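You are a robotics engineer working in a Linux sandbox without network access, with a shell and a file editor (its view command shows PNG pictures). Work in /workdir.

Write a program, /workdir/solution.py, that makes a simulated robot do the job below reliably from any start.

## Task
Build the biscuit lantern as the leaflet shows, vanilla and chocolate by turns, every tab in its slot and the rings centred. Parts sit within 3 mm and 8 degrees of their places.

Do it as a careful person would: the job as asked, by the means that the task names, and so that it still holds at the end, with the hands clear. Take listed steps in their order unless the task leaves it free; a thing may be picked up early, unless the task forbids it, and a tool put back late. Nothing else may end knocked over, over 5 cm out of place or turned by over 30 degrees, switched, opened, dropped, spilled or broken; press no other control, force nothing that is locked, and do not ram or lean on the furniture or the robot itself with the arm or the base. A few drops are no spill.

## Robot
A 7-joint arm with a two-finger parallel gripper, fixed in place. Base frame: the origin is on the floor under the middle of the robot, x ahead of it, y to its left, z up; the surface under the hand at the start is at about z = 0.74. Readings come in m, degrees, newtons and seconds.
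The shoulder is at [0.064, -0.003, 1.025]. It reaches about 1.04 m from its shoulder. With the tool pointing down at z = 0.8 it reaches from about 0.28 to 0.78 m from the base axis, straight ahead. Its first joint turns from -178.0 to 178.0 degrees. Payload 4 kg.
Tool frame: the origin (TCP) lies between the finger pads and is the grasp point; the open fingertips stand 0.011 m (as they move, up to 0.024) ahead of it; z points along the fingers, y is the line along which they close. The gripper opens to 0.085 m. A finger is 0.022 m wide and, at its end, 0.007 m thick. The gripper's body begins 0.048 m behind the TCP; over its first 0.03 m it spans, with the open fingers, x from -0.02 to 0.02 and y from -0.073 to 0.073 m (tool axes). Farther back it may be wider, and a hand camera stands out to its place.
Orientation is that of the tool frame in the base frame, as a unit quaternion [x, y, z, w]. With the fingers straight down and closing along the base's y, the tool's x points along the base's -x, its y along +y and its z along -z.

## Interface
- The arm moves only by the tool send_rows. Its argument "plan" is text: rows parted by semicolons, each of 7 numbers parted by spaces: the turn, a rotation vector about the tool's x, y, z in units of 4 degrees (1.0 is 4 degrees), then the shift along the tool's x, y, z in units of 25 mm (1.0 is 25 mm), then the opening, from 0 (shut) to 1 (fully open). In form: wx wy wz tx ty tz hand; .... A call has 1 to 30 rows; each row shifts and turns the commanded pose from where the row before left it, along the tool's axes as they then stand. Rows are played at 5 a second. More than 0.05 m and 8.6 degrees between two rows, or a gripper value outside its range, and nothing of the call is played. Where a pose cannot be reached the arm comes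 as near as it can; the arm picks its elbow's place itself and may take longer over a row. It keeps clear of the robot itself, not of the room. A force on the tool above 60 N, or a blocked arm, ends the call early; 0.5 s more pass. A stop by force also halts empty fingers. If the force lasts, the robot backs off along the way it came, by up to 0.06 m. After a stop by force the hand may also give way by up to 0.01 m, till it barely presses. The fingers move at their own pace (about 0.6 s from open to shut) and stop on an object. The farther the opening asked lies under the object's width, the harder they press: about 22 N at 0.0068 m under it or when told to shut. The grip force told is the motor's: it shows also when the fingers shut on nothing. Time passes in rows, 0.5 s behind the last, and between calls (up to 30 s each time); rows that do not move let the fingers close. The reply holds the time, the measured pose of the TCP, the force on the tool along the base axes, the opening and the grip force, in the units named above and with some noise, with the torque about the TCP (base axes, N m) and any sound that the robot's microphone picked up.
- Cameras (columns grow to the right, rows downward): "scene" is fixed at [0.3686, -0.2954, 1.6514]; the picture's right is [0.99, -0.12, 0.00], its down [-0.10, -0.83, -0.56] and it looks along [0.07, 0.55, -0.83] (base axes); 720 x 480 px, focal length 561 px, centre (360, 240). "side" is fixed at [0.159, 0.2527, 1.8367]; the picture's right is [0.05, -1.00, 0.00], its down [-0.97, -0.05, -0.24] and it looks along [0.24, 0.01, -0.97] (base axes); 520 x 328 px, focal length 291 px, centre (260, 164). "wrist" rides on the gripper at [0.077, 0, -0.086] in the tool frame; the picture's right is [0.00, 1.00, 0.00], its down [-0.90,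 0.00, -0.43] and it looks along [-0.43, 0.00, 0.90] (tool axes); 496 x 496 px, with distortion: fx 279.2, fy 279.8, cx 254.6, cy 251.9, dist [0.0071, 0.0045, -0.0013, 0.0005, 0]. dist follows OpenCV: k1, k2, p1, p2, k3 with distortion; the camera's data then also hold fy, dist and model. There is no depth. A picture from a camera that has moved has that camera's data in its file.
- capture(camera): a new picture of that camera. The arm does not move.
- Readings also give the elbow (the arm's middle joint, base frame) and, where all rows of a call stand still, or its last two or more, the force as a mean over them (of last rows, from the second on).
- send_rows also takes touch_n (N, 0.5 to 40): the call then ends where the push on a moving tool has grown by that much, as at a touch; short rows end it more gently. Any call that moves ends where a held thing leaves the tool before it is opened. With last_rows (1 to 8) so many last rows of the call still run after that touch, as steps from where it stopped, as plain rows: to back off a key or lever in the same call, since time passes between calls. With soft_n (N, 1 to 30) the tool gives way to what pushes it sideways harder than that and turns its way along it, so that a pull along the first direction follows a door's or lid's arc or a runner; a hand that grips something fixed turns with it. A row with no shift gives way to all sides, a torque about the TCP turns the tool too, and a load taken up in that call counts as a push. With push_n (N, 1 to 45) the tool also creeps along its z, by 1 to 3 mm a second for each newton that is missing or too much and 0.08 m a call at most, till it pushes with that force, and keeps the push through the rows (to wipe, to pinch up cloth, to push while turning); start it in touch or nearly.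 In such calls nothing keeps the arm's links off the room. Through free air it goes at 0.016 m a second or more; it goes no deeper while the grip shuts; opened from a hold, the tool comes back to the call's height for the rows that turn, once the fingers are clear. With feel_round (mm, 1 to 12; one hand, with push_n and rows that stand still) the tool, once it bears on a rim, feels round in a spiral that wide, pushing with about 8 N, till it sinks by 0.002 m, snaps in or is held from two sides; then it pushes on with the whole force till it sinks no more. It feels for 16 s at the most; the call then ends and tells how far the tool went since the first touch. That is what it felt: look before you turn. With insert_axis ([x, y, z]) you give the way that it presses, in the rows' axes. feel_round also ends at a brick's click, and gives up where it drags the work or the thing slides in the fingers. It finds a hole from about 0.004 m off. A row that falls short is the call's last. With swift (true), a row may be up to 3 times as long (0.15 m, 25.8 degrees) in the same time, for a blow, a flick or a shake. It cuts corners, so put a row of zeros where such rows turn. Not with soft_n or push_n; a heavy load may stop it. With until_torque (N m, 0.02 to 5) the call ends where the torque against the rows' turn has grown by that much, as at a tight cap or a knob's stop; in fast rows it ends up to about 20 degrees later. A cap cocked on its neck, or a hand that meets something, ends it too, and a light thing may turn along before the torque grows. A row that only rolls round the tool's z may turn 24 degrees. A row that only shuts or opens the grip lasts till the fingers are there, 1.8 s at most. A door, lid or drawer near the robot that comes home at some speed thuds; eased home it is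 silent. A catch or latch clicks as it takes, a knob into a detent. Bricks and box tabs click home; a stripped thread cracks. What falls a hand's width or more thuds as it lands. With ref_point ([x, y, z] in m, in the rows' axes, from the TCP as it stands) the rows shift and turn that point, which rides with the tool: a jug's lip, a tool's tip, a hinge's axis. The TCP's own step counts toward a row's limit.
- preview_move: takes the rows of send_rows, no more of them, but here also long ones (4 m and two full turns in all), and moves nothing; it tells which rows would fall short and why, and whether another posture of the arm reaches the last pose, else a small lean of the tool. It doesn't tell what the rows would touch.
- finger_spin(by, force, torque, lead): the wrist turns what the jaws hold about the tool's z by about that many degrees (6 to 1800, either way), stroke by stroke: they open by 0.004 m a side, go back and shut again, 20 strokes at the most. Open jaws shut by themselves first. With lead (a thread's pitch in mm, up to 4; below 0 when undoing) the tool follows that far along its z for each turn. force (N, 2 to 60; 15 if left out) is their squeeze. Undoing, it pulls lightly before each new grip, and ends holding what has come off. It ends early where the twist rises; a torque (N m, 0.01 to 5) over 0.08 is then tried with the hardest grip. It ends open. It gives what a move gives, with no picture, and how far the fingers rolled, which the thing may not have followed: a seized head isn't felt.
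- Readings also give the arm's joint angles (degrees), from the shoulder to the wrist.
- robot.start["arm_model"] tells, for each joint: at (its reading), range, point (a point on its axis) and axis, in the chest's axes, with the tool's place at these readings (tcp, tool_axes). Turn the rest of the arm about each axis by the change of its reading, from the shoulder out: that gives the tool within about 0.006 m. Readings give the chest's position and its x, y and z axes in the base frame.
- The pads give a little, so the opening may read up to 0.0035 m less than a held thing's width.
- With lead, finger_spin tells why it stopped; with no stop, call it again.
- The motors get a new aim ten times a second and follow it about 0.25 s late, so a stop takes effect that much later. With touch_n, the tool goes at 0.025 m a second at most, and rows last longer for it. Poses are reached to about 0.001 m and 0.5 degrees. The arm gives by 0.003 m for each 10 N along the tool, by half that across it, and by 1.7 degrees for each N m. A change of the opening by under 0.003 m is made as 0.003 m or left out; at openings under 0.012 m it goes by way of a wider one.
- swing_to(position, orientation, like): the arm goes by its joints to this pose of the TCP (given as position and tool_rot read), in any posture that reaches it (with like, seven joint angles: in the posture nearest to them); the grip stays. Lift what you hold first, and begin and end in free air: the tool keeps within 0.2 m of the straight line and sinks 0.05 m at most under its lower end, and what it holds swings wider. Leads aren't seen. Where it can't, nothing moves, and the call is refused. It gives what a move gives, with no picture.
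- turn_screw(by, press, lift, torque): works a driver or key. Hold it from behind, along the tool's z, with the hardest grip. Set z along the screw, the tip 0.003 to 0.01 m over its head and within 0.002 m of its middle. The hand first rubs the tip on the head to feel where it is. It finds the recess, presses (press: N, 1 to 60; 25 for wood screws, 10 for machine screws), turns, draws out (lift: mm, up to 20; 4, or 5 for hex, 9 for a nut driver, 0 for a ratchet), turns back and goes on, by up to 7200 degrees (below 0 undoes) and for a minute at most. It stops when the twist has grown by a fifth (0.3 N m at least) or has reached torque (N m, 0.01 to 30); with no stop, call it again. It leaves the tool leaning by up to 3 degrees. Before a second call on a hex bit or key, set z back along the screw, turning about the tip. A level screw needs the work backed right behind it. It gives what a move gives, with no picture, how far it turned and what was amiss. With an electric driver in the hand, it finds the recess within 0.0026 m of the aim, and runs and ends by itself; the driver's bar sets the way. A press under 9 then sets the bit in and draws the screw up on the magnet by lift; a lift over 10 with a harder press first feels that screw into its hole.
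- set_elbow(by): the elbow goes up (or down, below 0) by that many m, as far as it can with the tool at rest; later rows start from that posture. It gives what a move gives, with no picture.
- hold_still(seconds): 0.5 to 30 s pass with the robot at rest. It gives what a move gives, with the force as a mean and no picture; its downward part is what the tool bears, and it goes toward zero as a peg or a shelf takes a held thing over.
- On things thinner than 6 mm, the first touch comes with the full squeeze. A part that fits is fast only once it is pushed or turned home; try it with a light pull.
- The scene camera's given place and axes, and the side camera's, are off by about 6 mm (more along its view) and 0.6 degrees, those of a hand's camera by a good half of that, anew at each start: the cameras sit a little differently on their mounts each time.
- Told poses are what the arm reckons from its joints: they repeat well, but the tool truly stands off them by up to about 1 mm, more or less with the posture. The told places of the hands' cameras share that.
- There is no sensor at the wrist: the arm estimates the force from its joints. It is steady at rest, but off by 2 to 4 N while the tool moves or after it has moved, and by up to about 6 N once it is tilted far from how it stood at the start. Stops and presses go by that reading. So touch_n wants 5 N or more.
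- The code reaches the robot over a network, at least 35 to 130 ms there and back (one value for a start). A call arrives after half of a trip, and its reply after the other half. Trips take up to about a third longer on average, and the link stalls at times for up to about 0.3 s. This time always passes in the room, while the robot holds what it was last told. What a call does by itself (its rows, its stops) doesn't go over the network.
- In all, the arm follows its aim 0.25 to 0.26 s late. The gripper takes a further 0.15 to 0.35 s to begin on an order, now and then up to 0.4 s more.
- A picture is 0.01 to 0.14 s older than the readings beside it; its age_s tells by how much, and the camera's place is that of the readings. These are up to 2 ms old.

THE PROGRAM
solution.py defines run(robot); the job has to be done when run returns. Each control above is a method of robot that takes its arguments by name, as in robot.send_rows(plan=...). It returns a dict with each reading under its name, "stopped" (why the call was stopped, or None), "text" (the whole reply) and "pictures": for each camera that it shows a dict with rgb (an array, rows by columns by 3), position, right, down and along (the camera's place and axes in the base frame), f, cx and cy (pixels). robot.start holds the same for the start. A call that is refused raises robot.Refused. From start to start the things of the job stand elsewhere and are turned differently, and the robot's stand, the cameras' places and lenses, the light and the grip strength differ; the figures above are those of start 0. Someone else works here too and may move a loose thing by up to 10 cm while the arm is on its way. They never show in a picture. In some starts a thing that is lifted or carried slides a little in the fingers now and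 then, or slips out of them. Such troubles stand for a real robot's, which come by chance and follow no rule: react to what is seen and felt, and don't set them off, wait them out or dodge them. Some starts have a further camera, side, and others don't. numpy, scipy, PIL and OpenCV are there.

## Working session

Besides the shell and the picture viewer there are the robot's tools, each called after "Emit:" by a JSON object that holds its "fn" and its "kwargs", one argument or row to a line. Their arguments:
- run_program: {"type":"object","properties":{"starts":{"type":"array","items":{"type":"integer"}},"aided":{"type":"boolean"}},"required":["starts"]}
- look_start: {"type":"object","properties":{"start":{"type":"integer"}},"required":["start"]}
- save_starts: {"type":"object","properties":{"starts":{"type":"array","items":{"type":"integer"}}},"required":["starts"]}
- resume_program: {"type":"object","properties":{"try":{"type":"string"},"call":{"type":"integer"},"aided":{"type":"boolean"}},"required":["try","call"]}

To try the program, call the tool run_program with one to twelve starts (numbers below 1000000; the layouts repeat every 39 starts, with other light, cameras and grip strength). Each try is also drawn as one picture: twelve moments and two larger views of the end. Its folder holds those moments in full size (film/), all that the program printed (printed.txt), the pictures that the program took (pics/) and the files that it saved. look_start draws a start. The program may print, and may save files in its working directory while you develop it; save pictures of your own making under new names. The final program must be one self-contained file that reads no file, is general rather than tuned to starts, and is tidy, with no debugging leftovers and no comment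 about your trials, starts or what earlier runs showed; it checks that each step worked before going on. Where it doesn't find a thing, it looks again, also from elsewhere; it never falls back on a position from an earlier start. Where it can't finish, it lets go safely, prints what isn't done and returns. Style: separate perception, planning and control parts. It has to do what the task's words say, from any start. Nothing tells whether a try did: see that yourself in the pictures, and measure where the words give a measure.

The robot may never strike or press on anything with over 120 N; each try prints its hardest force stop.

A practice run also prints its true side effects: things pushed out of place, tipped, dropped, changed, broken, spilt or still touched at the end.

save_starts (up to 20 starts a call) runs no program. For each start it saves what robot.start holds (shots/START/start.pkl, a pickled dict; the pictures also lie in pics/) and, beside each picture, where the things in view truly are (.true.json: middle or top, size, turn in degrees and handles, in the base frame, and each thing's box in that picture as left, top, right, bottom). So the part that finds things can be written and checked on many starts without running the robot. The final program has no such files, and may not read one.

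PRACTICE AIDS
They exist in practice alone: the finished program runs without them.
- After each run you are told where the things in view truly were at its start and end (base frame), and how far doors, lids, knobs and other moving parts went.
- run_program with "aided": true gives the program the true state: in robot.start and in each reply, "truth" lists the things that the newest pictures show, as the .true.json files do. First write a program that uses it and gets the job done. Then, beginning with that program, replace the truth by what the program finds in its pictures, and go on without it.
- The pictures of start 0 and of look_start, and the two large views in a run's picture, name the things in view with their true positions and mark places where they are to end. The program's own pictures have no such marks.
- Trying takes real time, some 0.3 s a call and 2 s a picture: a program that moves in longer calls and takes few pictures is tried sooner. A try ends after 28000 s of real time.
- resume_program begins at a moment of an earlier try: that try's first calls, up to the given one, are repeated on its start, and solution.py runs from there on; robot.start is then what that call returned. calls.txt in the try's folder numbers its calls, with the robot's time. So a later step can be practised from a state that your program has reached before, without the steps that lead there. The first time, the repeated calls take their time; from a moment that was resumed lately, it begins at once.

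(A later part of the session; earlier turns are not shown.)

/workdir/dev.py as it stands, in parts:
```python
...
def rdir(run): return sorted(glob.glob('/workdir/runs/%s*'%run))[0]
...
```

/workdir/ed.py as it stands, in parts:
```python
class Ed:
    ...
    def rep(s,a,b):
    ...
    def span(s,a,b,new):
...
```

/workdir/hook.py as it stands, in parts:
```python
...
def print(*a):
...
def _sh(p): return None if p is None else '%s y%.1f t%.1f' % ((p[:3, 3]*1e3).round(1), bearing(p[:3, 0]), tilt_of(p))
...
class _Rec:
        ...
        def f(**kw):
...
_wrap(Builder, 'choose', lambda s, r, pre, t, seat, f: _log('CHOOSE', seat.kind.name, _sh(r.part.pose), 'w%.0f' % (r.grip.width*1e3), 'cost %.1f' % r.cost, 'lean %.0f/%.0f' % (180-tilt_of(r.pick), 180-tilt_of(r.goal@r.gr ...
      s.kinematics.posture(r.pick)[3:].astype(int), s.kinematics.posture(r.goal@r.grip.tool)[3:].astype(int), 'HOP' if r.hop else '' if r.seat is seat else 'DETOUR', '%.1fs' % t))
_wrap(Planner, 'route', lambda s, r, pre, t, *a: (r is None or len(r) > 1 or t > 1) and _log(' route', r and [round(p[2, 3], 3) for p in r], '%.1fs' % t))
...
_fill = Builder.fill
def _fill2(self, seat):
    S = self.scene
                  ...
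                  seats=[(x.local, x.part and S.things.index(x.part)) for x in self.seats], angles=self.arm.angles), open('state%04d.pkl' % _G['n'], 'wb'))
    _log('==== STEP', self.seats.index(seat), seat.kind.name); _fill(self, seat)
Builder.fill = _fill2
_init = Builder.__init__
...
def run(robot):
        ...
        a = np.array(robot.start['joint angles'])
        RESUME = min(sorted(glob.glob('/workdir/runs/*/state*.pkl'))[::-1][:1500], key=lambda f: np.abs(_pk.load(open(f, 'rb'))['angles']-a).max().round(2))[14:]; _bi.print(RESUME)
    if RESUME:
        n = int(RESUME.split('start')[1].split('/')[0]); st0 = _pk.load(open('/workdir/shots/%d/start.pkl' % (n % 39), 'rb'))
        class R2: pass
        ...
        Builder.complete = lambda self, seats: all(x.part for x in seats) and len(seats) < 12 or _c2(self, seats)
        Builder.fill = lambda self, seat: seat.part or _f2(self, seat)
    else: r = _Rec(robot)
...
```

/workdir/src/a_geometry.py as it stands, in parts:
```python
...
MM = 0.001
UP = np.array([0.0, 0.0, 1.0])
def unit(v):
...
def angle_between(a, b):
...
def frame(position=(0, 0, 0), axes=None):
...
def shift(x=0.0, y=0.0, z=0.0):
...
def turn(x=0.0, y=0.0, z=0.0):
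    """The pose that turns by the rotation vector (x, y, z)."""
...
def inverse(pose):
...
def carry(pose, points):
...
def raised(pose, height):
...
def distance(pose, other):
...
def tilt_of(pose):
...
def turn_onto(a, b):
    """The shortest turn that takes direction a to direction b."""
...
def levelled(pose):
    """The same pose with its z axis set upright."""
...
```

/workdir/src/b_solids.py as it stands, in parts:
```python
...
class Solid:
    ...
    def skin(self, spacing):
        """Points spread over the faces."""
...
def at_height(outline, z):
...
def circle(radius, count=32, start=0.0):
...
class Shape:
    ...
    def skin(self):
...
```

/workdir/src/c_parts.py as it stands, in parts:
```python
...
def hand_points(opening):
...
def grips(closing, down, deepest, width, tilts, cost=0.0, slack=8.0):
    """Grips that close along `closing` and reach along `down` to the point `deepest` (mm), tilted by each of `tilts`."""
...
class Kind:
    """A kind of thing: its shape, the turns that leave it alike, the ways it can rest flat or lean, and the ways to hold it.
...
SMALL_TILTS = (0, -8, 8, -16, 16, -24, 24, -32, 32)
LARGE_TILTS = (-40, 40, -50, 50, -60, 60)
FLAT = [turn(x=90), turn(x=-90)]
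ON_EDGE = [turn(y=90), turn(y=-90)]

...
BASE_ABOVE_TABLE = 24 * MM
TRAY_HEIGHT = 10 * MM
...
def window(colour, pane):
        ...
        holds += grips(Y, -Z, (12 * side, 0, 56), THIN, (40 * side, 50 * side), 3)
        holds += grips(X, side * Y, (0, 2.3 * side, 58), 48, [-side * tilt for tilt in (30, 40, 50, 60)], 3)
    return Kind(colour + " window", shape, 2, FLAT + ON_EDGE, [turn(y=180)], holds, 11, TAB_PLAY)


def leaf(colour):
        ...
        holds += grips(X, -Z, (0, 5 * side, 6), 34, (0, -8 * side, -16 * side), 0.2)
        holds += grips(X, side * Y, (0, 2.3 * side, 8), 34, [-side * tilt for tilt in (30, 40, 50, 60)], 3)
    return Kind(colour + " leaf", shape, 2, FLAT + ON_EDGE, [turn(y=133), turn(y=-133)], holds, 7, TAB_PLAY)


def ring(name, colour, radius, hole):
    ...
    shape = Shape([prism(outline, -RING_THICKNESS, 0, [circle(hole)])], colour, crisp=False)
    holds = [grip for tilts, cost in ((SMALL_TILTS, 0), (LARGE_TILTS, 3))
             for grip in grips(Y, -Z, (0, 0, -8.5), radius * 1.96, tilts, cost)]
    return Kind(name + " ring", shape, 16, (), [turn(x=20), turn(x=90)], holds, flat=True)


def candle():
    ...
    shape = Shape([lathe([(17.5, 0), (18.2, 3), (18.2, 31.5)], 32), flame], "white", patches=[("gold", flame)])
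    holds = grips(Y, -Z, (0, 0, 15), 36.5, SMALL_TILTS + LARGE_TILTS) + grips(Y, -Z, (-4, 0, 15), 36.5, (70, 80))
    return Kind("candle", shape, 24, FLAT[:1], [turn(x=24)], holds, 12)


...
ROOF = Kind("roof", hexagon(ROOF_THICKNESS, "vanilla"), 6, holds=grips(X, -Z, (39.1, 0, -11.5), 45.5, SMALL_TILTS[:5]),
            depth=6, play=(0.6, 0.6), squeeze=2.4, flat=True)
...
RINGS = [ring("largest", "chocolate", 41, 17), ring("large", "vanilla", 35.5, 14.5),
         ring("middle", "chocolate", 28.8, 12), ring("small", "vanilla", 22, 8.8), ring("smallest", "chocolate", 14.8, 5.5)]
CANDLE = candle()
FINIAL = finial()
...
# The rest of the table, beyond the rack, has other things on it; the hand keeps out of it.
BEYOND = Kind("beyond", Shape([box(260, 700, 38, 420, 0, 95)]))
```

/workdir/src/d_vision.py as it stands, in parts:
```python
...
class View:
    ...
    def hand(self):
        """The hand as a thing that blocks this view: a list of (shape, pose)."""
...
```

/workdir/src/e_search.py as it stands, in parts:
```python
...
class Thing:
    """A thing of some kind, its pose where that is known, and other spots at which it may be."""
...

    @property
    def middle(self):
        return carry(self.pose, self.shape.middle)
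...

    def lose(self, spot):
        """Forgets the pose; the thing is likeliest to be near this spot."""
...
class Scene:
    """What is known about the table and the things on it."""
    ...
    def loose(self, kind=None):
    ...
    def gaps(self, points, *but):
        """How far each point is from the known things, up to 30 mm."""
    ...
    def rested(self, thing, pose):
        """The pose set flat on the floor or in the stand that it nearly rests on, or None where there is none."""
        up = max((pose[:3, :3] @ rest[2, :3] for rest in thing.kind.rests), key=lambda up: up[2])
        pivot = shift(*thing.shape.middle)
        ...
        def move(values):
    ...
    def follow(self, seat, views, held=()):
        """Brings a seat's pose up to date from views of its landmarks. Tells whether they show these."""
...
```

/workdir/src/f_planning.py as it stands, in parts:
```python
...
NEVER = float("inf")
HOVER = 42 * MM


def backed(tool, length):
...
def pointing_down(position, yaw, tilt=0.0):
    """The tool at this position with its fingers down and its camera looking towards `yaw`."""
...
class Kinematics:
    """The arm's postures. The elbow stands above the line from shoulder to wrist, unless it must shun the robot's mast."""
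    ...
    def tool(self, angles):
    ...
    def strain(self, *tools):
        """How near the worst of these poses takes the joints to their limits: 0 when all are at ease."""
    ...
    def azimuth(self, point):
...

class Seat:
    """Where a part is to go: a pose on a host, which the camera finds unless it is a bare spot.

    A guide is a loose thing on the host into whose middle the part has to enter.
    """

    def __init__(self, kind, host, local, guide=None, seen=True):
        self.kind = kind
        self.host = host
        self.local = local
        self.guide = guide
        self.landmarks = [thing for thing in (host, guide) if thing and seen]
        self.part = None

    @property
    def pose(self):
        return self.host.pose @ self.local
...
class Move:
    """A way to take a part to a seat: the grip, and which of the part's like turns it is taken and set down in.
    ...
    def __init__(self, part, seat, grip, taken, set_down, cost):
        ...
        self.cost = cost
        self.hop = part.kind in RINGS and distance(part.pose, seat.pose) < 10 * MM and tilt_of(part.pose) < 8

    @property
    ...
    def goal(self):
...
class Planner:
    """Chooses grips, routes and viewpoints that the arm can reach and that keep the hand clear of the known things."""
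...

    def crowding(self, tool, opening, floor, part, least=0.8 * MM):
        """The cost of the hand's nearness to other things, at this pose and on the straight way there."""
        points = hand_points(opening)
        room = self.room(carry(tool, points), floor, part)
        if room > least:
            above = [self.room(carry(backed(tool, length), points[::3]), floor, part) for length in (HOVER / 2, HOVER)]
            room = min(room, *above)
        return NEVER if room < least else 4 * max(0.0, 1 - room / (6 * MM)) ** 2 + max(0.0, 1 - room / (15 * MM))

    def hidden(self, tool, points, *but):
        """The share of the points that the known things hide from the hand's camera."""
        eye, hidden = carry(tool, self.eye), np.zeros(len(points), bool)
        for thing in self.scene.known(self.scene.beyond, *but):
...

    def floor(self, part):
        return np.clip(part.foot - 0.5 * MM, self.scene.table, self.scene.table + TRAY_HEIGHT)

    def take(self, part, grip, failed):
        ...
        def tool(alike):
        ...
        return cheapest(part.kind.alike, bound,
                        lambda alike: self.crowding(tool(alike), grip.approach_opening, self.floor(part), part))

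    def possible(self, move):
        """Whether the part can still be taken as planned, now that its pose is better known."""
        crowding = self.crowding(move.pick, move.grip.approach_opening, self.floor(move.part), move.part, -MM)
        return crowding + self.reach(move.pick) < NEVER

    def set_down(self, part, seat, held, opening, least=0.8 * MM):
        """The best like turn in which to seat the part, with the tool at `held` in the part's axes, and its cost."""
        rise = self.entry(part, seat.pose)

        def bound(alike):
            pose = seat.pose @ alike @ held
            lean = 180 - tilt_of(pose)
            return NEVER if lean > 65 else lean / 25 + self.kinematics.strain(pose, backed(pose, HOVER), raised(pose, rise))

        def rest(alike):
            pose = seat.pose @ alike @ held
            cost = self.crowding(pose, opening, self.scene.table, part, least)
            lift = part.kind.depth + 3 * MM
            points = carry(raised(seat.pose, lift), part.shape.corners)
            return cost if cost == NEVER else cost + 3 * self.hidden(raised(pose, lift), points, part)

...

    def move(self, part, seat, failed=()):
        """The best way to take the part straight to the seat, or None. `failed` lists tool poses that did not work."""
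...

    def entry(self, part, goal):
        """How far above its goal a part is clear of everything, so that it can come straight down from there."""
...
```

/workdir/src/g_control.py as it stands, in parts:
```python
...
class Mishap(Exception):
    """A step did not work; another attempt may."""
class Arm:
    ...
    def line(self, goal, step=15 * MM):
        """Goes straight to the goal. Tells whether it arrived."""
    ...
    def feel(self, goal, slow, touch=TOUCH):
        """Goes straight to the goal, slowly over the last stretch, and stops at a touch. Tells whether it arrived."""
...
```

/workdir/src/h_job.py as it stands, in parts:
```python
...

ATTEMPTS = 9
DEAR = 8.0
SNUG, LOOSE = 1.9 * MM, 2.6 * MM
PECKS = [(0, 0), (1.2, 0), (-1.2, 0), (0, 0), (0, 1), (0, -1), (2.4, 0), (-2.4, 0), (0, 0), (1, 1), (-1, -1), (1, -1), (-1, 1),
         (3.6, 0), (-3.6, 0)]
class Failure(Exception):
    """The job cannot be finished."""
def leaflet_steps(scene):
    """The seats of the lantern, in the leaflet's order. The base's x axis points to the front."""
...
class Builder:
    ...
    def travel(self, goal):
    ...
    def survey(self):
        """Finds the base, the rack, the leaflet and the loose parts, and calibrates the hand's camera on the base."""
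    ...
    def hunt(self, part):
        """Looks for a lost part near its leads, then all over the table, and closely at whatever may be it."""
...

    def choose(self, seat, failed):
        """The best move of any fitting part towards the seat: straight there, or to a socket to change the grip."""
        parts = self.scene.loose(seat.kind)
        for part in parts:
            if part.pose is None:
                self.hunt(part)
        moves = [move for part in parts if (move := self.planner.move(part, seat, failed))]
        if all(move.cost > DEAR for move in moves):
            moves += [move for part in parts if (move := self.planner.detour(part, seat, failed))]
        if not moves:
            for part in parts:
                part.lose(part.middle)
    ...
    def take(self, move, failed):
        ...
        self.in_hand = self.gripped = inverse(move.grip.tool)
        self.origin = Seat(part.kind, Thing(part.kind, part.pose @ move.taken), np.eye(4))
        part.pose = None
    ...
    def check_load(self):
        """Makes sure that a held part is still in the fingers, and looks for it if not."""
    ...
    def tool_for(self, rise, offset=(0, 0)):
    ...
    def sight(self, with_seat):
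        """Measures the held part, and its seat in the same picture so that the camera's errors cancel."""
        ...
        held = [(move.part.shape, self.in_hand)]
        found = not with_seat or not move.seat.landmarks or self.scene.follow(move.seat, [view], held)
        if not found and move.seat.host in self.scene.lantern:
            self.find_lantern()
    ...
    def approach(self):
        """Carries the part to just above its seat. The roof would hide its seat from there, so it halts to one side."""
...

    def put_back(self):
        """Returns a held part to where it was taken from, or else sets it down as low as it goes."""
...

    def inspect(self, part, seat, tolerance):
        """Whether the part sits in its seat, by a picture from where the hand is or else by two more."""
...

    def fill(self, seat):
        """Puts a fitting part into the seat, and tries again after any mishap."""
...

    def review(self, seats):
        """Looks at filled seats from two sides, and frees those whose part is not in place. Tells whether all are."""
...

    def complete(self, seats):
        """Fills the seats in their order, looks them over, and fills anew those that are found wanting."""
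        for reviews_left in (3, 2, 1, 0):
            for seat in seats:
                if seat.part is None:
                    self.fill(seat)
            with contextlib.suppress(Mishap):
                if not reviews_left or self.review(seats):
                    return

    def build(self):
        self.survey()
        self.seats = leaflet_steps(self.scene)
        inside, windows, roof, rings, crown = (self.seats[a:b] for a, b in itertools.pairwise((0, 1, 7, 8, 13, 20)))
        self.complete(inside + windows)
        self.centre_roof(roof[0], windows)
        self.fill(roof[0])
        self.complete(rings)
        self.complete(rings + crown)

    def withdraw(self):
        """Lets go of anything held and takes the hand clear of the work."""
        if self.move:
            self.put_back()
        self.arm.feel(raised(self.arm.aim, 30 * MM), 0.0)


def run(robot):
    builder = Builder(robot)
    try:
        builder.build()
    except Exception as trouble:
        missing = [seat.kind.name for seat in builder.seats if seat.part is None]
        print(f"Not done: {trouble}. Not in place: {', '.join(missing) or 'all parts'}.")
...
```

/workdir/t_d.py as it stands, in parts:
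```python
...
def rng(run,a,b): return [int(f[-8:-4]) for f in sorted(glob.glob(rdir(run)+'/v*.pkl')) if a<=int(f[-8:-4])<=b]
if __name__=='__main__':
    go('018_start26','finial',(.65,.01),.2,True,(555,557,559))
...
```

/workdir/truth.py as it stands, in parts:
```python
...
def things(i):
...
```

View /workdir/v/a.png

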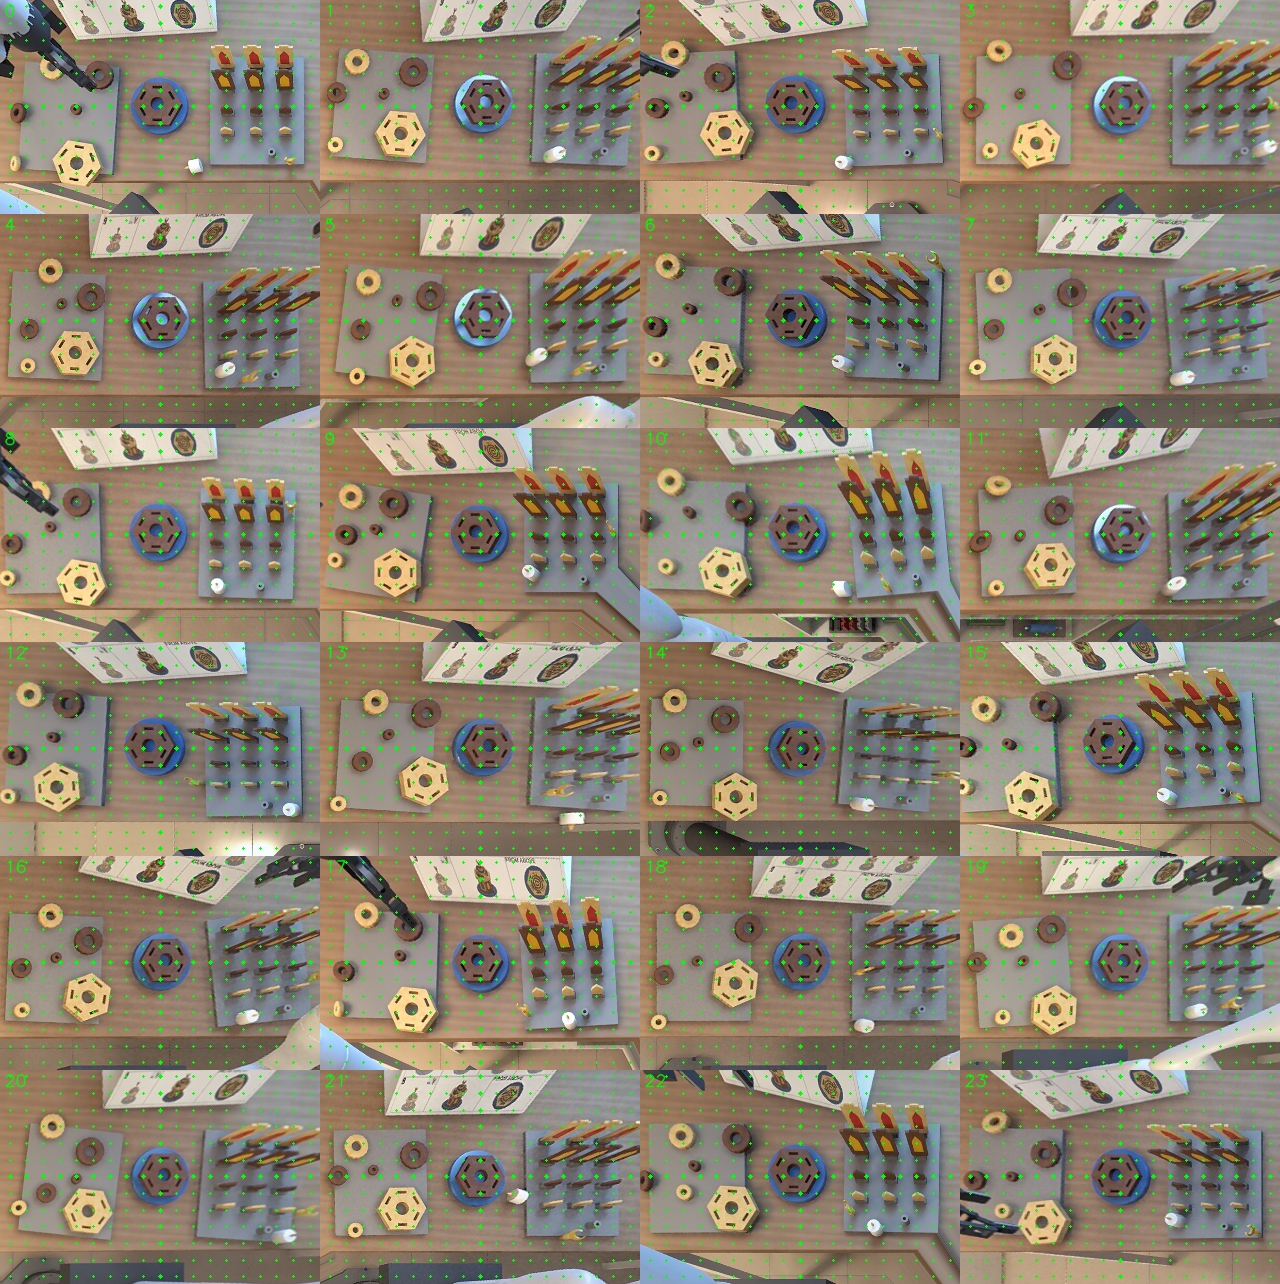

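```bash
cd /workdir && export OMP_NUM_THREADS=1 && rm -rf src_bak_023 && cp -r src src_bak_023 && cat > /tmp/e.py <<'E'
from ed import Ed
with Ed('src/c_parts.py') as e:
    e.rep('''        holds += grips(X, side * Y, (0, 2.3 * side, 58), 48, [-side * tilt for tilt in (30, 40, 50, 60)], 3)
''','''        holds += grips(X, side * Y, (0, 2.3 * side, 58), 48, [-side * tilt for tilt in (30, 40, 50, 60)], 3)
        for height in (18, 40, 62):
            holds += grips(X, side * Y, (0, 2.3 * side, height), 48, FREEING_TILTS, 4, slack=4)
''')
    e.rep('''        holds += grips(X, side * Y, (0, 2.3 * side, 8), 34, [-side * tilt for tilt in (30, 40, 50, 60)], 3)
''','''        holds += grips(X, side * Y, (0, 2.3 * side, 8), 34, [-side * tilt for tilt in (30, 40, 50, 60)], 3)
        holds += grips(X, side * Y, (0, 2.3 * side, 9), 34, FREEING_TILTS, 4, slack=3)
        holds += grips(Z, side * Y, (0, 2.3 * side, 13.3), 40.5, FREEING_TILTS, 5, slack=3)
''')
    e.rep('''LARGE_TILTS = (-40, 40, -50, 50, -60, 60)
''','''LARGE_TILTS = (-40, 40, -50, 50, -60, 60)
FREEING_TILTS = (0, -18, 18, -36, 36)
''')
    e.rep('''    holds = [grip for tilts, cost in ((SMALL_TILTS, 0), (LARGE_TILTS, 3))
             for grip in grips(Y, -Z, (0, 0, -8.5), radius * 1.96, tilts, cost)]''','''    holds = [grip for tilts, cost, slack in ((SMALL_TILTS, 0, 8), (LARGE_TILTS, 3, 8), (FREEING_TILTS, 4, 3))
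             for grip in grips(Y, -Z, (0, 0, -8.5), radius * 1.96, tilts, cost, slack)]''')
    e.rep('''+ grips(Y, -Z, (-4, 0, 15), 36.5, (70, 80))
''','''+ grips(Y, -Z, (-4, 0, 15), 36.5, (70, 80))
    holds += grips(Y, -Z, (-4, 0, 15), 36.5, (40, 60, 80), 3, slack=3)
''')
    e.rep('''BEYOND = Kind(''','''BEYOND = Kind(''')
    e.s += '''# Where a part may be set aside, from the base's top (x to the front): on the table around the plate, or on the rings' tray.
SPARE_SPOTS = [shift(x * MM, y * MM, z - BASE_ABOVE_TABLE) for x, y, z in (
    (150, -40, 0), (150, 40, 0), (-140, 0, 0), (60, -290, TRAY_HEIGHT), (-20, -270, TRAY_HEIGHT), (60, -230, TRAY_HEIGHT))]

'''
with Ed('src/e_search.py') as e:
    e.rep('''        up = max((pose[:3, :3] @ rest[2, :3] for rest in thing.kind.rests), key=lambda up: up[2])''',
          '''        ups = [(pose @ alike)[:3, :3] @ rest[2, :3] for rest in thing.kind.rests for alike in thing.kind.alike]
        up = max(ups, key=lambda up: up[2])''')
with Ed('src/f_planning.py') as e:
    e.rep('''HOVER = 42 * MM
''','''DEAR = 8.0
HOVER = 42 * MM
''')
    e.span('''class Seat:''','''    @property
    def pose(self):''','''class Seat:
    """Where a part is to go: a pose on a host, which the camera finds unless it is a bare spot.

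    A guide is a loose thing on the host into whose middle the part has to enter.
    """

    def __init__(self, kind, host, local, guide=None, bare=False):
        self.kind = kind
        self.host = host
        self.local = local
        self.guide = guide
        self.bare = bare
        self.landmarks = [thing for thing in (host, guide) if thing]
        self.part = None

''')
    e.rep('''        self.hop = part.kind in RINGS and distance(part.pose, seat.pose) < 10 * MM and tilt_of(part.pose) < 8
''','''        self.hop = part.kind in RINGS and not seat.bare and distance(part.pose, seat.pose) < 10 * MM and tilt_of(part.pose) < 8
''')
    e.rep('''            return NEVER if lean > 65 else lean / 25 + self.kinematics.strain(pose, backed(pose, HOVER), raised(pose, rise))
''','''            if lean > 65:
                return NEVER
            awkward = lean / 25 + (0 if seat.bare else (lean / 42) ** 4)
            return awkward + self.kinematics.strain(pose, backed(pose, HOVER), raised(pose, rise))
''')
    e.rep('''            cost = self.crowding(pose, opening, self.scene.table, part, least)
''','''            cost = self.crowding(pose, opening, self.scene.table - 5 * MM * seat.bare, part, least)
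''')
    e.rep('''            return cost if cost == NEVER else cost + 3''','''            return cost if cost == NEVER or seat.bare else cost + 3''')
    e.rep('''        rise = self.entry(part, seat.pose)

        def bound(alike):''','''        rise = HOVER if seat.bare else self.entry(part, seat.pose)

        def bound(alike):''')
    e.span('''    def move(self, part, seat, failed=()):''','''    def entry(self, part, goal):''','''    def moves(self, part, seats, failed=()):
        """The best ways to take the part straight to each of these seats, the cheapest first.

        `failed` lists poses of the tool that did not work.
        """
        take = functools.cache(lambda grip: self.take(part, grip, failed))
        moves = []
        for seat in seats:
            downs = [-(seat.pose @ alike)[2, :3] for alike in part.kind.alike]
            leans = {grip: np.degrees(np.arccos(np.max(downs @ grip.tool[:3, 2]).clip(-1, 1))) for grip in part.kind.grips}
            best = None
            for grip in sorted((grip for grip in leans if leans[grip] <= 65), key=lambda grip: grip.cost + leans[grip] / 25):
                limit = NEVER if best is None else best.cost
                if grip.cost + leans[grip] / 25 >= limit:
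                    break
                taken, cost = take(grip)
                if grip.cost + leans[grip] / 25 + cost < limit:
                    set_down, more = self.set_down(part, seat, grip.tool, grip.release_opening)
                    if grip.cost + cost + more < limit:
                        best = Move(part, seat, grip, taken, set_down, grip.cost + cost + more)
            if best and best.hop:
                best.set_down = inverse(seat.pose) @ frame(seat.pose[:3, 3], levelled(part.pose @ best.taken)[:3, :3])
            moves += [best] if best else []
        return sorted(moves, key=lambda move: move.cost)

    def spare_seats(self, part, attitudes):
        """Seats on bare spots, clear of all known things, in which the part is turned in any of these ways."""
        seats = []
        for spot, attitude, yaw in itertools.product(SPARE_SPOTS, attitudes, range(0, 360, 45)):
            corners = carry(attitude, part.shape.corners - part.shape.middle)
            local = spot @ turn(z=yaw) @ shift(z=-corners[:, 2].min()) @ attitude @ shift(*-part.shape.middle)
            seat = Seat(part.kind, self.scene.base, local, bare=True)
            if self.scene.gaps(carry(seat.pose, part.shape.skin[::3]), part).min() > 10 * MM:
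                seats.append(seat)
        return seats

    def stands(self, part, seat):
        """Seats in which the part can wait upright while the hand changes its grip. The candle rights itself if it leans."""
        scene = self.scene
        if part.kind is CANDLE:
            return self.spare_seats(part, [turn(x=22)])
        sockets = [scene.holder] if part.kind is FINIAL else scene.sockets if part in scene.racked else []
        yaws = range(0, 180, 30) if part.kind is FINIAL else [0]
        stands = [Seat(part.kind, seat.host, seat.local @ turn(z=yaw), seat.guide) for yaw in yaws[1:]]
        return stands + [Seat(part.kind, socket, turn(z=yaw)) for socket in sockets for yaw in yaws
                         if all(other.pose is None or distance(other.pose, socket.pose) > 20 * MM for other in scene.parts)]

    def beds(self, part):
        """Seats in which the part can lie flat in the open. The candle would roll away."""
        return [] if part.kind is CANDLE else self.spare_seats(part, part.kind.rests[1:2] or part.kind.rests)

    def plan(self, part, seat, failed=(), changes=2):
        """The first move of a cheap way to the seat, with the whole way's cost, or None.

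        Where the straight way is dear, the part changes its grip in a stand, and if need be on a bed before that.
        """
        best = next(iter(self.moves(part, [seat], failed)), None)
        lying = part.pose
        for stage in range(changes):
            enough = DEAR * (1 + 1.5 * stage)
            if best and best.cost < enough:
                break
            for first in self.moves(part, self.beds(part) if stage else self.stands(part, seat), failed):
                if best and (best.cost < first.cost + 1 or best.seat is not seat and best.cost < enough + DEAR / 2):
                    break
                part.pose = first.goal if stage else levelled(first.goal)
                rest = self.plan(part, seat, changes=stage)
                part.pose = lying
                if rest and (best is None or first.cost + rest.cost + 1 < best.cost):
                    best = first
                    best.cost += rest.cost + 1
        return best

''')
with Ed('src/h_job.py') as e:
    e.rep('''DEAR = 8.0
''','')
E
python3 - < /tmp/e.py; cat ed.py; cat > t_b.py <<'E'
from dev import *
from scipy.optimize import linprog
import time
def load(run,step):
    d=rdir(run);fs=sorted(glob.glob(d+'/state*.pkl'));st=pickle.load(open(fs[step],'rb'))
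    n=int(d.split('start')[1]);s0=pickle.load(open('shots/%d/start.pkl'%(n%39),'rb'))
    S=Scene();seats=leaflet_steps(S);K=Kinematics(s0)
    for t,p in zip(S.things,st['things']): t.pose=p
    S.table=st['table'];S.lantern=[S.things[i] for i in st['lantern']]
    for x,(l,p) in zip(seats,st['seats']): x.local=l;x.part=p and S.things[p]
    return S,seats,Planner(S,K,np.array([.077,0,-.086]))
def heights(S,xy,part):
    zs=S.table+np.arange(0.14,0,-0.001);P=np.concatenate([np.repeat(xy,len(zs),0),np.tile(zs,len(xy))[:,None]],1)
    inside=(S.gaps(P,part,S.leaflet,S.beyond)<0.0006).reshape(len(xy),-1)
    h=np.where(inside.any(1),zs[inside.argmax(1)],S.table)
    l=carry(inverse(S.base.pose),np.c_[xy,h]);tray=(l[:,1]<-.135)&(l[:,1]>-.42)&(l[:,0]<.165)&(l[:,0]>-.12)
    return np.maximum(h,S.table+.01*tray)
def fall(S,part,xy,yaw):
    rest=(part.kind.rests[1:2] or part.kind.rests)[0];A=turn(z=yaw)@rest@shift(*-part.shape.middle)
    q=carry(A,part.shape.skin[::2]);h=heights(S,q[:,:2]+xy,part)
    r=linprog([0,0,1],-np.c_[q[:,:2],np.ones(len(q))],q[:,2]-h,bounds=[(-2,2),(-2,2),(0,2)]).x
    n=unit([-r[0],-r[1],1])
    if angle_between(n,UP)>30: return None
    return shift(*xy,r[2])@turn_onto(UP,n)@A
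def bench(run,step,count,seed=0,verbose=True):
    S,seats,P=load(run,step);seat=seats[step];rng=np.random.default_rng(seed);part=S.loose(seat.kind)[0];home=part.middle;res=[]
    while len(res)<count:
        xy=(home+rng.uniform(0,.9)*(seat.pose[:3,3]-home))[:2]+rng.normal(0,.035,2);pose=fall(S,part,xy,rng.uniform(0,360))
        if pose is None or carry(pose,part.shape.middle)[2]>S.table+.035: continue
        part.pose=pose;t=time.time();m=P.plan(part,seat)
        tag='none' if m is None else 'direct' if m.seat is seat else 'bare' if m.seat.bare else 'stand'
        if m is None and not any(P.take(part,g,())[1]<NEVER for g in part.kind.grips): tag='nogrip'
        res.append(tag)
        if verbose: print(run,seat.kind.name,(carry(inverse(S.base.pose),part.middle)*1e3).round(),tag,m and round(m.cost,1),'%.0fs'%(time.time()-t),flush=True)
    return res
if __name__=='__main__':
    for a in sys.argv[2:]:
        run,step=a.split(':');bench(run,int(step),int(sys.argv[1]))
E
ls runs/021_start12/state* | wc -l; (timeout 560 python3 t_b.py 6 021_start12:2 021_start12:5 021_start12:15 > o1.txt 2>&1 &  timeout 560 python3 t_b.py 6 021_start28:3 021_start28:6 021_start28:17 > o2.txt 2>&1; wait); cat o1.txt o2.txt
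```

```text
class Ed:
    def __init__(s,f): s.f='/workdir/'+f;s.s=open(s.f).read()
    def rep(s,a,b):
        assert s.s.count(a)==1,(s.s.count(a),a);s.s=s.s.replace(a,b);return s
    def span(s,a,b,new):
        i=s.s.index(a);j=s.s.index(b,i+1) if b else len(s.s);s.s=s.s[:i]+new+s.s[j:];return s
    def __enter__(s): return s
    def __exit__(s,t,*a):
        if t is None: open(s.f,'w').write(s.s)
20
021_start12 vanilla window [-63. 127. -13.] bare 19.2 6s
021_start12 vanilla window [-82.  84. -13.] direct 7.4 1s
021_start12 vanilla window [ -2. 123.  -9.] bare 18.3 5s
021_start12 vanilla window [-40.  78.  -7.] bare 20.3 2s
021_start12 vanilla window [-96. 264.  -2.] nogrip None 1s
021_start12 vanilla window [-74. 156.  -7.] bare 21.5 3s
021_start12 chocolate window [-49. 103.  -9.] bare 24.2 15s
021_start12 chocolate window [ 13. 131. -14.] bare 24.8 16s
021_start12 chocolate window [-20. 149.  -9.] bare 25.5 15s
021_start12 chocolate window [-18. 140. -13.] nogrip None 1s
021_start12 chocolate window [-42. 260.  -1.] bare 23.4 10s
021_start12 chocolate window [-48. 139. -13.] bare 25.9 13s
021_start12 chocolate leaf [ -5. 128. -20.] nogrip None 2s
021_start12 chocolate leaf [-46.  85. -14.] bare 23.0 8s
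021_start12 chocolate leaf [ 60. 152. -10.] bare 23.0 6s
021_start12 chocolate leaf [ 29. 124. -20.] stand 14.1 6s
021_start12 chocolate leaf [ 30. 332. -10.] stand 15.2 2s
021_start12 chocolate leaf [ 25. 173. -10.] bare 23.9 8s
021_start28 vanilla window [-49. 114.  -9.] none None 2s
021_start28 vanilla window [-32.  97.  -7.] none None 1s
021_start28 vanilla window [-138.  388.   -8.] direct 10.6 1s
021_start28 vanilla window [-103.  317.   -3.] nogrip None 1s
021_start28 vanilla window [-110.  114.  -15.] nogrip None 1s
021_start28 vanilla window [-133.  331.   -8.] none None 1s
021_start28 chocolate window [  6. 112.  -3.] stand 14.2 2s
021_start28 chocolate window [ 20.  96. -13.] nogrip None 2s
021_start28 chocolate window [-75. 385.   1.] none None 1s
021_start28 chocolate window [ -3. 169.  -5.] stand 14.4 2s
021_start28 chocolate window [ -4. 152.   0.] bare 21.0 5s
021_start28 chocolate window [-41. 314.  -1.] stand 13.8 2s
021_start28 chocolate leaf [  8. 111. -20.] stand 15.6 14s
021_start28 chocolate leaf [ 52. 190.  -3.] bare 23.3 18s
021_start28 chocolate leaf [ -3.  95. -14.] bare 24.8 145s
021_start28 chocolate leaf [-10. 381.  -3.] bare 23.8 23s
021_start28 chocolate leaf [  1. 167. -10.] stand 15.4 13s
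021_start28 chocolate leaf [ -8. 151. -10.] bare 22.7 19s
```

```bash
cd /workdir && export OMP_NUM_THREADS=1 && cat > /tmp/e.py <<'E'
from ed import Ed
with Ed('src/c_parts.py') as e:
    e.span('''SPARE_SPOTS = ''',None,'''SPARE_SPOTS = [shift(x * MM, y * MM, z - BASE_ABOVE_TABLE) for xs, ys, z in (
    ((150, -140), (-55, 0, 55), 0), ((-45, 25, 95), (-225, -285, -345), TRAY_HEIGHT)) for x in xs for y in ys]


''')
with Ed('src/f_planning.py') as e:
    e.span('''    def crowding(self''','''    def hidden(self''','''    def crowding(self, tool, opening, floor, part, least=0.8 * MM):
        """The cost of the hand's nearness to other things, at this pose and on the straight way there."""
        points = hand_points(opening)
        if carry(tool, points)[:, 2].min() - floor < least:
            return NEVER
        room = self.room(carry(tool, points), floor - 5 * MM, part)
        if room > least:
            above = [self.room(carry(backed(tool, length), points[::3]), floor, part) for length in (HOVER / 2, HOVER)]
            room = min(room, *above)
        return NEVER if room < least else 4 * max(0.0, 1 - room / (6 * MM)) ** 2 + max(0.0, 1 - room / (15 * MM))

''')
    e.rep('''    def floor(self, part):
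        return np.clip(part.foot - 0.5 * MM, self.scene.table, self.scene.table + TRAY_HEIGHT)
''','''    def floor(self, part, pose):
        """The level that the hand has to stay above beside a part at this pose."""
        foot = carry(pose, part.shape.corners)[:, 2].min()
        return np.clip(foot - 0.5 * MM, self.scene.table - 0.5 * MM, self.scene.table + TRAY_HEIGHT)
''')
    e.rep('''self.floor(part), part))''','''self.floor(part, part.pose), part))''')
    e.rep('''        crowding = self.crowding(move.pick, move.grip.approach_opening, self.floor(move.part), move.part, -MM)
''','''        floor = self.floor(move.part, move.part.pose)
        crowding = self.crowding(move.pick, move.grip.approach_opening, floor, move.part, -MM)
''')
    e.rep('''self.scene.table - 5 * MM * seat.bare, part, least)''','''self.floor(part, seat.pose), part, least)''')
    e.span('''    def spare_seats(self''','''            corners = carry(attitude''','''    def spare_seats(self, part, attitudes):
        """Seats on the most open and handy of the bare spots, in which the part is turned in any of these ways."""
        def unhandiness(spot):
            middle = (self.scene.base.pose @ spot)[:3, 3]
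            around = np.vstack([at_height(circle(radius, 16), z) for radius, z in ((0.03, 0.01), (0.07, 0.02), (0.12, 0.08))])
            tool = pointing_down(middle + 0.02 * UP, self.kinematics.azimuth(middle))
            return self.kinematics.strain(tool) - self.scene.gaps(middle + around, part).mean() / (3 * MM)

        seats = []
        for spot, attitude, yaw in itertools.product(sorted(SPARE_SPOTS, key=unhandiness)[:5], attitudes, range(0, 360, 45)):
''')
with Ed('src/e_search.py') as e:
    e.span('''    @property
    def foot(self):''','''    def lose(self''','')
with Ed('src/h_job.py') as e:
    e.span('''    def choose(self''','''        if not moves:''','''    def choose(self, seat, failed):
        """The best move of any fitting part towards the seat: straight there, or to a place where the grip is changed."""
        parts = self.scene.loose(seat.kind)
        for part in parts:
            if part.pose is None:
                self.hunt(part)
        for changes in (0, 2):
            moves = [move for part in parts if (move := self.planner.plan(part, seat, failed, changes))]
            if any(move.cost < DEAR for move in moves):
                break
''')
    e.rep('''        self.origin = Seat(part.kind, Thing(part.kind, part.pose @ move.taken), np.eye(4))''',
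          '''        self.origin = Seat(part.kind, Thing(part.kind, part.pose @ move.taken), np.eye(4), bare=True)''')
    e.rep('''        found = not with_seat or not move.seat.landmarks or self.scene.follow(move.seat, [view], held)
''','''        found = not with_seat or self.scene.follow(move.seat, [view], held)
''')
    e.span('''    def put_back(self):''','''    def inspect(self''','''    def lay_down(self):
        """Lowers the held part till it is on its bare spot or touches something, and lets go."""
        self.arm.feel(raised(self.arm.aim, -MM - self.height()), 20 * MM)
        self.let_go()

    def set_aside(self):
        """Carries the held part to a bare spot. It may shift as it comes to rest, so it has to be looked for anew."""
        part = self.move.part
        self.travel(self.tool_for(HOVER))
        self.sight(False)
        self.arm.line(self.tool_for(HOVER))
        self.check_load()
        self.lay_down()
        part.lose(part.middle)

    def put_back(self):
        """Returns a held part to where it was taken from, or else sets it down where it is."""
        move = self.move
        move.seat, move.set_down = self.origin, np.eye(4)
        with contextlib.suppress(Mishap):
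            if not move.hop:
                self.travel(self.tool_for(HOVER))
        if self.move:
            self.lay_down()

''')
    e.span('''    def fill(self, seat):''','''    def review(self''','''    @contextlib.contextmanager
    def attempt(self):
        """Ends what is being tried at a mishap, and frees the hand."""
        try:
            yield
        except Mishap as mishap:
            print(f"Trying again: {mishap}.")
            if self.move:
                self.put_back()

    def advance(self, seat, failed, tolerance):
        """Makes one move of a fitting part towards the seat, and notes it as filled once the part is seen to be in it."""
        move = self.choose(seat, failed)
        self.take(move, failed)
        if move.seat.bare:
            self.set_aside()
        else:
            if not move.hop:
                self.approach()
            if not self.insert():
                raise Mishap(f"the {seat.kind.name} does not go into its seat")
            if move.seat.guide:
                self.centre()
            self.let_go()
        failed.clear()
        if move.seat is seat and self.inspect(move.part, seat, tolerance):
            seat.part = move.part
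            self.scene.lantern.append(move.part)

    def fill(self, seat, before_retry=lambda: None):
        """Puts a fitting part into the seat, and tries again after any mishap. A part that lies gets a close look first."""
        for part in self.scene.loose(seat.kind):
            if part.pose is not None and tilt_of(part.pose) > 45:
                part.lose(part.middle)
        failed = []
        for count in range(ATTEMPTS):
            with self.attempt():
                if count:
                    before_retry()
                self.advance(seat, failed, SNUG if count < 2 else LOOSE)
            if seat.part:
                return
        raise Failure(f"the {seat.kind.name} could not be put in its place")

''')
    e.span('''    def complete(self, seats):''','''    def withdraw(self''','''    def complete(self, seats):
        """Fills the seats in their order, looks them over, and fills anew those that are found wanting."""
        for reviews_left in (3, 2, 1, 0):
            for seat in seats:
                if seat.part is None:
                    self.fill(seat)
            with self.attempt():
                if not reviews_left or self.review(seats):
                    return

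    def ready_walls(self):
        """Gets the candle and the windows standing true for the roof. A roof that lies askew on them is taken off first."""
        (roof,) = self.scene.loose(ROOF)
        if roof.pose is None and self.seats[0].part:
            self.hunt(roof)
        if roof.pose is not None and distance(roof.pose, self.seats[7].pose) < 0.11:
            moves = self.planner.moves(roof, self.planner.beds(roof))
            if moves:
                self.take(moves[0], [])
                self.set_aside()
                self.hunt(roof)
        self.complete(self.seats[:7])
        self.centre_roof(self.seats[7], self.seats[1:7])

    def build(self):
        self.survey()
        self.seats = leaflet_steps(self.scene)
        self.ready_walls()
        self.fill(self.seats[7], before_retry=self.ready_walls)
        self.complete(self.seats[8:13])
        self.complete(self.seats[8:])

''')
    e.rep('ATTEMPTS = 9','ATTEMPTS = 12')
with Ed('hook.py') as e:
    e.rep('def _fill2(self, seat):','def _fill2(self, seat, **k):')
    e.rep('_fill(self, seat)\n','_fill(self, seat, **k)\n')
    e.rep('lambda self, seat: seat.part or _f2(self, seat)','lambda self, seat, **k: seat.part or _f2(self, seat, **k)')
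    e.rep("'HOP' if r.hop else '' if r.seat is seat else 'DETOUR'","'HOP' if r.hop else '' if r.seat is seat else 'BARE '+_sh(r.goal) if r.seat.bare else 'DETOUR'")
E
python3 - < /tmp/e.py; grep -n "foot" src/*.py | grep -v "foot up" | head; cat > /tmp/e2.py <<'E'
from t_b import *
for run,pose in (('023_start13',None),('023_start37',None),('023_start21',None)):
    S,seats,P=load(run,0);c=S.loose(CANDLE)[0];p0=S.rested(c,c.pose);mid=carry(p0,[0,0,.016])
    for yaw in range(0,360,45):
        c.pose=shift(*mid)@turn(z=yaw)@shift(*-mid)@p0;t=time.time();m=P.plan(c,seats[0])
        print(run,yaw,m and (round(m.cost,1),m.seat.bare,_sh(m.goal),round(180-tilt_of(m.pick)),round(180-tilt_of(m.goal@m.grip.tool))),'%.0fs'%(time.time()-t),flush=True)
E
sed -i '1s/.*/from t_b import *\nfrom dev import _sh/' /tmp/e2.py; (timeout 560 python3 - < /tmp/e2.py > o1.txt 2>&1 &  timeout 560 python3 t_b.py 6 021_start28:3 021_start28:6 021_start28:17 > o2.txt 2>&1; wait); cat o1.txt o2.txt
```

```text
src/e_search.py:204:        foot = carry(level, thing.shape.corners)[:, 2].min()
src/e_search.py:207:        drop = min(stands or [floor - foot for floor in self.floors(level[:3, 3], 0)], key=abs)
src/f_planning.py:172:        foot = carry(pose, part.shape.corners)[:, 2].min()
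src/f_planning.py:173:        return np.clip(foot - 0.5 * MM, self.scene.table - 0.5 * MM, self.scene.table + TRAY_HEIGHT)
023_start13 0 (np.float64(4.9), True, '[753.1 111.1 746.9] y135.1 t22.0', 20, 48) 10s
023_start13 45 (np.float64(5.3), True, '[753.1 111.1 746.9] y135.1 t22.0', 25, 48) 7s
023_start13 90 (np.float64(7.1), True, '[753.2  56.1 746.9] y119.0 t22.0', 10, 59) 10s
023_start13 135 (np.float64(5.3), True, '[753.2  56.1 746.9] y119.0 t22.0', 18, 59) 11s
023_start13 180 (np.float64(5.1), True, '[469.4  95.5 746.9] y-89.9 t22.0', 25, 48) 10s
023_start13 225 (np.float64(5.3), False, '[619.5  49.6 752.3] y75.1 t0.0', 50, 40) 1s
023_start13 270 (np.float64(5.0), True, '[753.1  98.6 746.9] y45.1 t22.0', 33, 38) 11s
023_start13 315 (np.float64(5.0), True, '[753.1  98.6 746.9] y45.1 t22.0', 33, 38) 7s
023_start37 0 (np.float64(4.8), True, '[704.3  57.1 746.2] y118.9 t22.0', 10, 59) 8s
023_start37 45 (np.float64(5.4), True, '[420.6   4.6 746.2] y90.0 t22.0', 25, 48) 8s
023_start37 90 (np.float64(4.8), True, '[426.8 112.  746.2] y-135.0 t22.0', 30, 38) 13s
023_start37 135 (np.float64(4.6), False, '[570.5  50.8 751.6] y-120.0 t0.0', 58, 32) 2s
023_start37 180 (np.float64(4.7), True, '[704.3  57.1 746.2] y118.9 t22.0', 10, 59) 8s
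023_start37 225 (np.float64(7.5), True, '[704.3  57.1 746.2] y118.9 t22.0', 18, 59) 4s
023_start37 270 (np.float64(5.9), True, '[704.3  57.1 746.2] y118.9 t22.0', 10, 59) 4s
023_start37 315 None 1s
023_start21 0 (np.float64(4.3), True, '[553.7 -55.6 746.1] y61.2 t22.0', 30, 39) 11s
023_start21 45 (np.float64(8.4), True, '[553.6  11.9 746.1] y103.2 t22.0', 18, 61) 4s
023_start21 90 (np.float64(9.4), True, '[553.6  11.9 746.1] y103.2 t22.0', 18, 61) 5s
023_start21 135 (np.float64(10.1), True, '[553.6  11.9 746.1] y103.2 t22.0', 10, 61) 5s
023_start21 180 (np.float64(4.9), True, '[553.7 -55.6 746.1] y61.2 t22.0', 30, 39) 14s
023_start21 225 (np.float64(5.4), True, '[553.7 -55.6 746.1] y61.2 t22.0', 30, 39) 8s
023_start21 270 (np.float64(6.4), True, '[553.6  -0.6 746.1] y-103.0 t22.0', 25, 52) 7s
023_start21 315 (np.float64(4.7), True, '[553.7 -55.6 746.1] y61.2 t22.0', 30, 39) 14s
021_start28 vanilla window [-49. 114.  -9.] none None 2s
021_start28 vanilla window [-32.  97.  -7.] none None 1s
021_start28 vanilla window [-138.  388.   -8.] direct 10.6 1s
021_start28 vanilla window [-103.  317.   -3.] nogrip None 0s
021_start28 vanilla window [-110.  114.  -15.] nogrip None 0s
021_start28 vanilla window [-133.  331.   -8.] bare 22.8 2s
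021_start28 chocolate window [  6. 112.  -3.] stand 14.1 2s
021_start28 chocolate window [ 20.  96. -13.] nogrip None 0s
021_start28 chocolate window [-75. 385.   1.] bare 24.4 2s
021_start28 chocolate window [ -3. 169.  -5.] stand 14.4 1s
021_start28 chocolate window [ -4. 152.   0.] bare 20.6 3s
021_start28 chocolate window [-41. 314.  -1.] stand 13.8 2s
021_start28 chocolate leaf [  8. 111. -20.] stand 13.7 13s
021_start28 chocolate leaf [ 52. 190.  -3.] none None 2s
021_start28 chocolate leaf [ -3.  95. -14.] none None 1s
021_start28 chocolate leaf [-10. 381.  -3.] bare 26.7 29s
021_start28 chocolate leaf [  1. 167. -10.] stand 15.4 12s
021_start28 chocolate leaf [ -8. 151. -10.] bare 24.9 30s
```

```bash
cd /workdir && export OMP_NUM_THREADS=1 && cat > /tmp/e2.py <<'E'
from t_b import *
from dev import _sh
def dbg(run,step,idx):
    S,seats,P=load(run,step);seat=seats[step];rng=np.random.default_rng(0);part=S.loose(seat.kind)[0];home=part.middle;k=-1
    while k<idx:
        xy=(home+rng.uniform(0,.9)*(seat.pose[:3,3]-home))[:2]+rng.normal(0,.035,2);pose=fall(S,part,xy,rng.uniform(0,360))
        if pose is None or carry(pose,part.shape.middle)[2]>S.table+.035: continue
        k+=1
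    part.pose=pose;print(run,step,idx,_sh(pose))
    for g in part.kind.grips:
        a,c=P.take(part,g,())
        if c<NEVER: print('  grip',(g.tool[:3,3]*1e3).round(),g.tool[:3,2].round(2),round(c,1),round(180-tilt_of(part.pose@a@g.tool)))
    B=P.beds(part);print(' beds',len(B),{tuple((carry(b.local,part.shape.middle)[:2]*1e3).round()) for b in B})
    F=P.moves(part,B);print(' firsts',len(F))
    for b in B:
        part.pose=b.pose;r=P.plan(part,seat,changes=1)
        if r: print('   onward',_sh(b.pose),round(r.cost,1),any(f.seat is b for f in F))
dbg('021_start28',3,0);dbg('021_start28',17,1)
E
python3 - < /tmp/e2.py 2>&1 | sed 's/np.float64//g' | head -80
```

```text
021_start28 3 0 [ 464.4 -125.8  756.8] y5.9 t91.9
  grip [  0. -19.  18.] [0. 1. 0.] 3.4 2
  grip [  0. -19.  18.] [0. 1. 0.] 1.0 2
  grip [  0. -19.  40.] [0. 1. 0.] 4.0 2
  grip [  0. -19.  40.] [0. 1. 0.] 1.0 2
  grip [  0. -19.  62.] [0. 1. 0.] 3.8 2
  grip [  0. -19.  62.] [0. 1. 0.] 2.1 2
  grip [  0. -22.  62.] [0.   0.95 0.31] 1.1 16
  grip [ 0. 19. 18.] [ 0. -1.  0.] 1.0 2
  grip [ 0. 19. 18.] [ 0. -1.  0.] 3.4 2
  grip [ 0. 19. 40.] [ 0. -1.  0.] 1.0 2
  grip [ 0. 19. 40.] [ 0. -1.  0.] 4.0 2
  grip [ 0. 19. 62.] [ 0. -1.  0.] 2.1 2
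  grip [ 0. 19. 62.] [ 0. -1.  0.] 3.8 2
  grip [ 0. 22. 62.] [ 0.   -0.95  0.31] 1.1 16
 beds 24 {((150.0), (0.0)), ((150.0), (-55.0)), ((150.0), (55.0))}
 firsts 0
   onward [269.5 -32.  743.7] y-179.9 t90.0 12.9 False
   onward [269.4  43.  743.7] y0.1 t90.0 10.8 False
   onward [232.    5.4 743.7] y90.1 t90.0 16.2 False
   onward [243.  -21.1 743.7] y135.1 t90.0 10.3 False
   onward [269.6 -87.  743.7] y-179.9 t90.0 12.3 False
   onward [269.5 -12.  743.7] y0.1 t90.0 12.5 False
   onward [296.1 -78.  743.7] y-44.9 t90.0 12.8 False
   onward [243.1 -78.  743.6] y45.1 t90.0 12.3 False
021_start28 17 1 [ 365.6 -226.   760.2] y2.0 t84.5
  grip [  0. -20.  13.] [0. 1. 0.] 9.2 20
  grip [ -1. -23.  13.] [0.31 0.95 0.  ] 1.6 6
  grip [ -1. -23.  13.] [0.31 0.95 0.  ] 3.3 6
  grip [ -4. -22.  13.] [0.59 0.81 0.  ] 0.9 17
  grip [ 0. 20. 13.] [ 0. -1.  0.] 9.2 20
  grip [ 1. 23. 13.] [-0.31 -0.95  0.  ] 1.6 6
  grip [ 1. 23. 13.] [-0.31 -0.95  0.  ] 3.3 6
  grip [ 4. 22. 13.] [-0.59 -0.81  0.  ] 0.9 17
 beds 24 {((150.0), (0.0)), ((150.0), (-55.0)), ((150.0), (55.0))}
 firsts 8
   onward [269.2  -7.3 743.5] y179.7 t89.9 15.8 False
   onward [269.4  19.4 743.6] y-0.3 t90.1 16.2 False
   onward [259.8  -3.3 743.5] y134.7 t89.8 15.0 False
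   onward [269.1 -35.6 743.5] y-0.3 t90.1 15.0 False
   onward [259.3 -94.4 743.3] y44.7 t89.9 14.9 False
```

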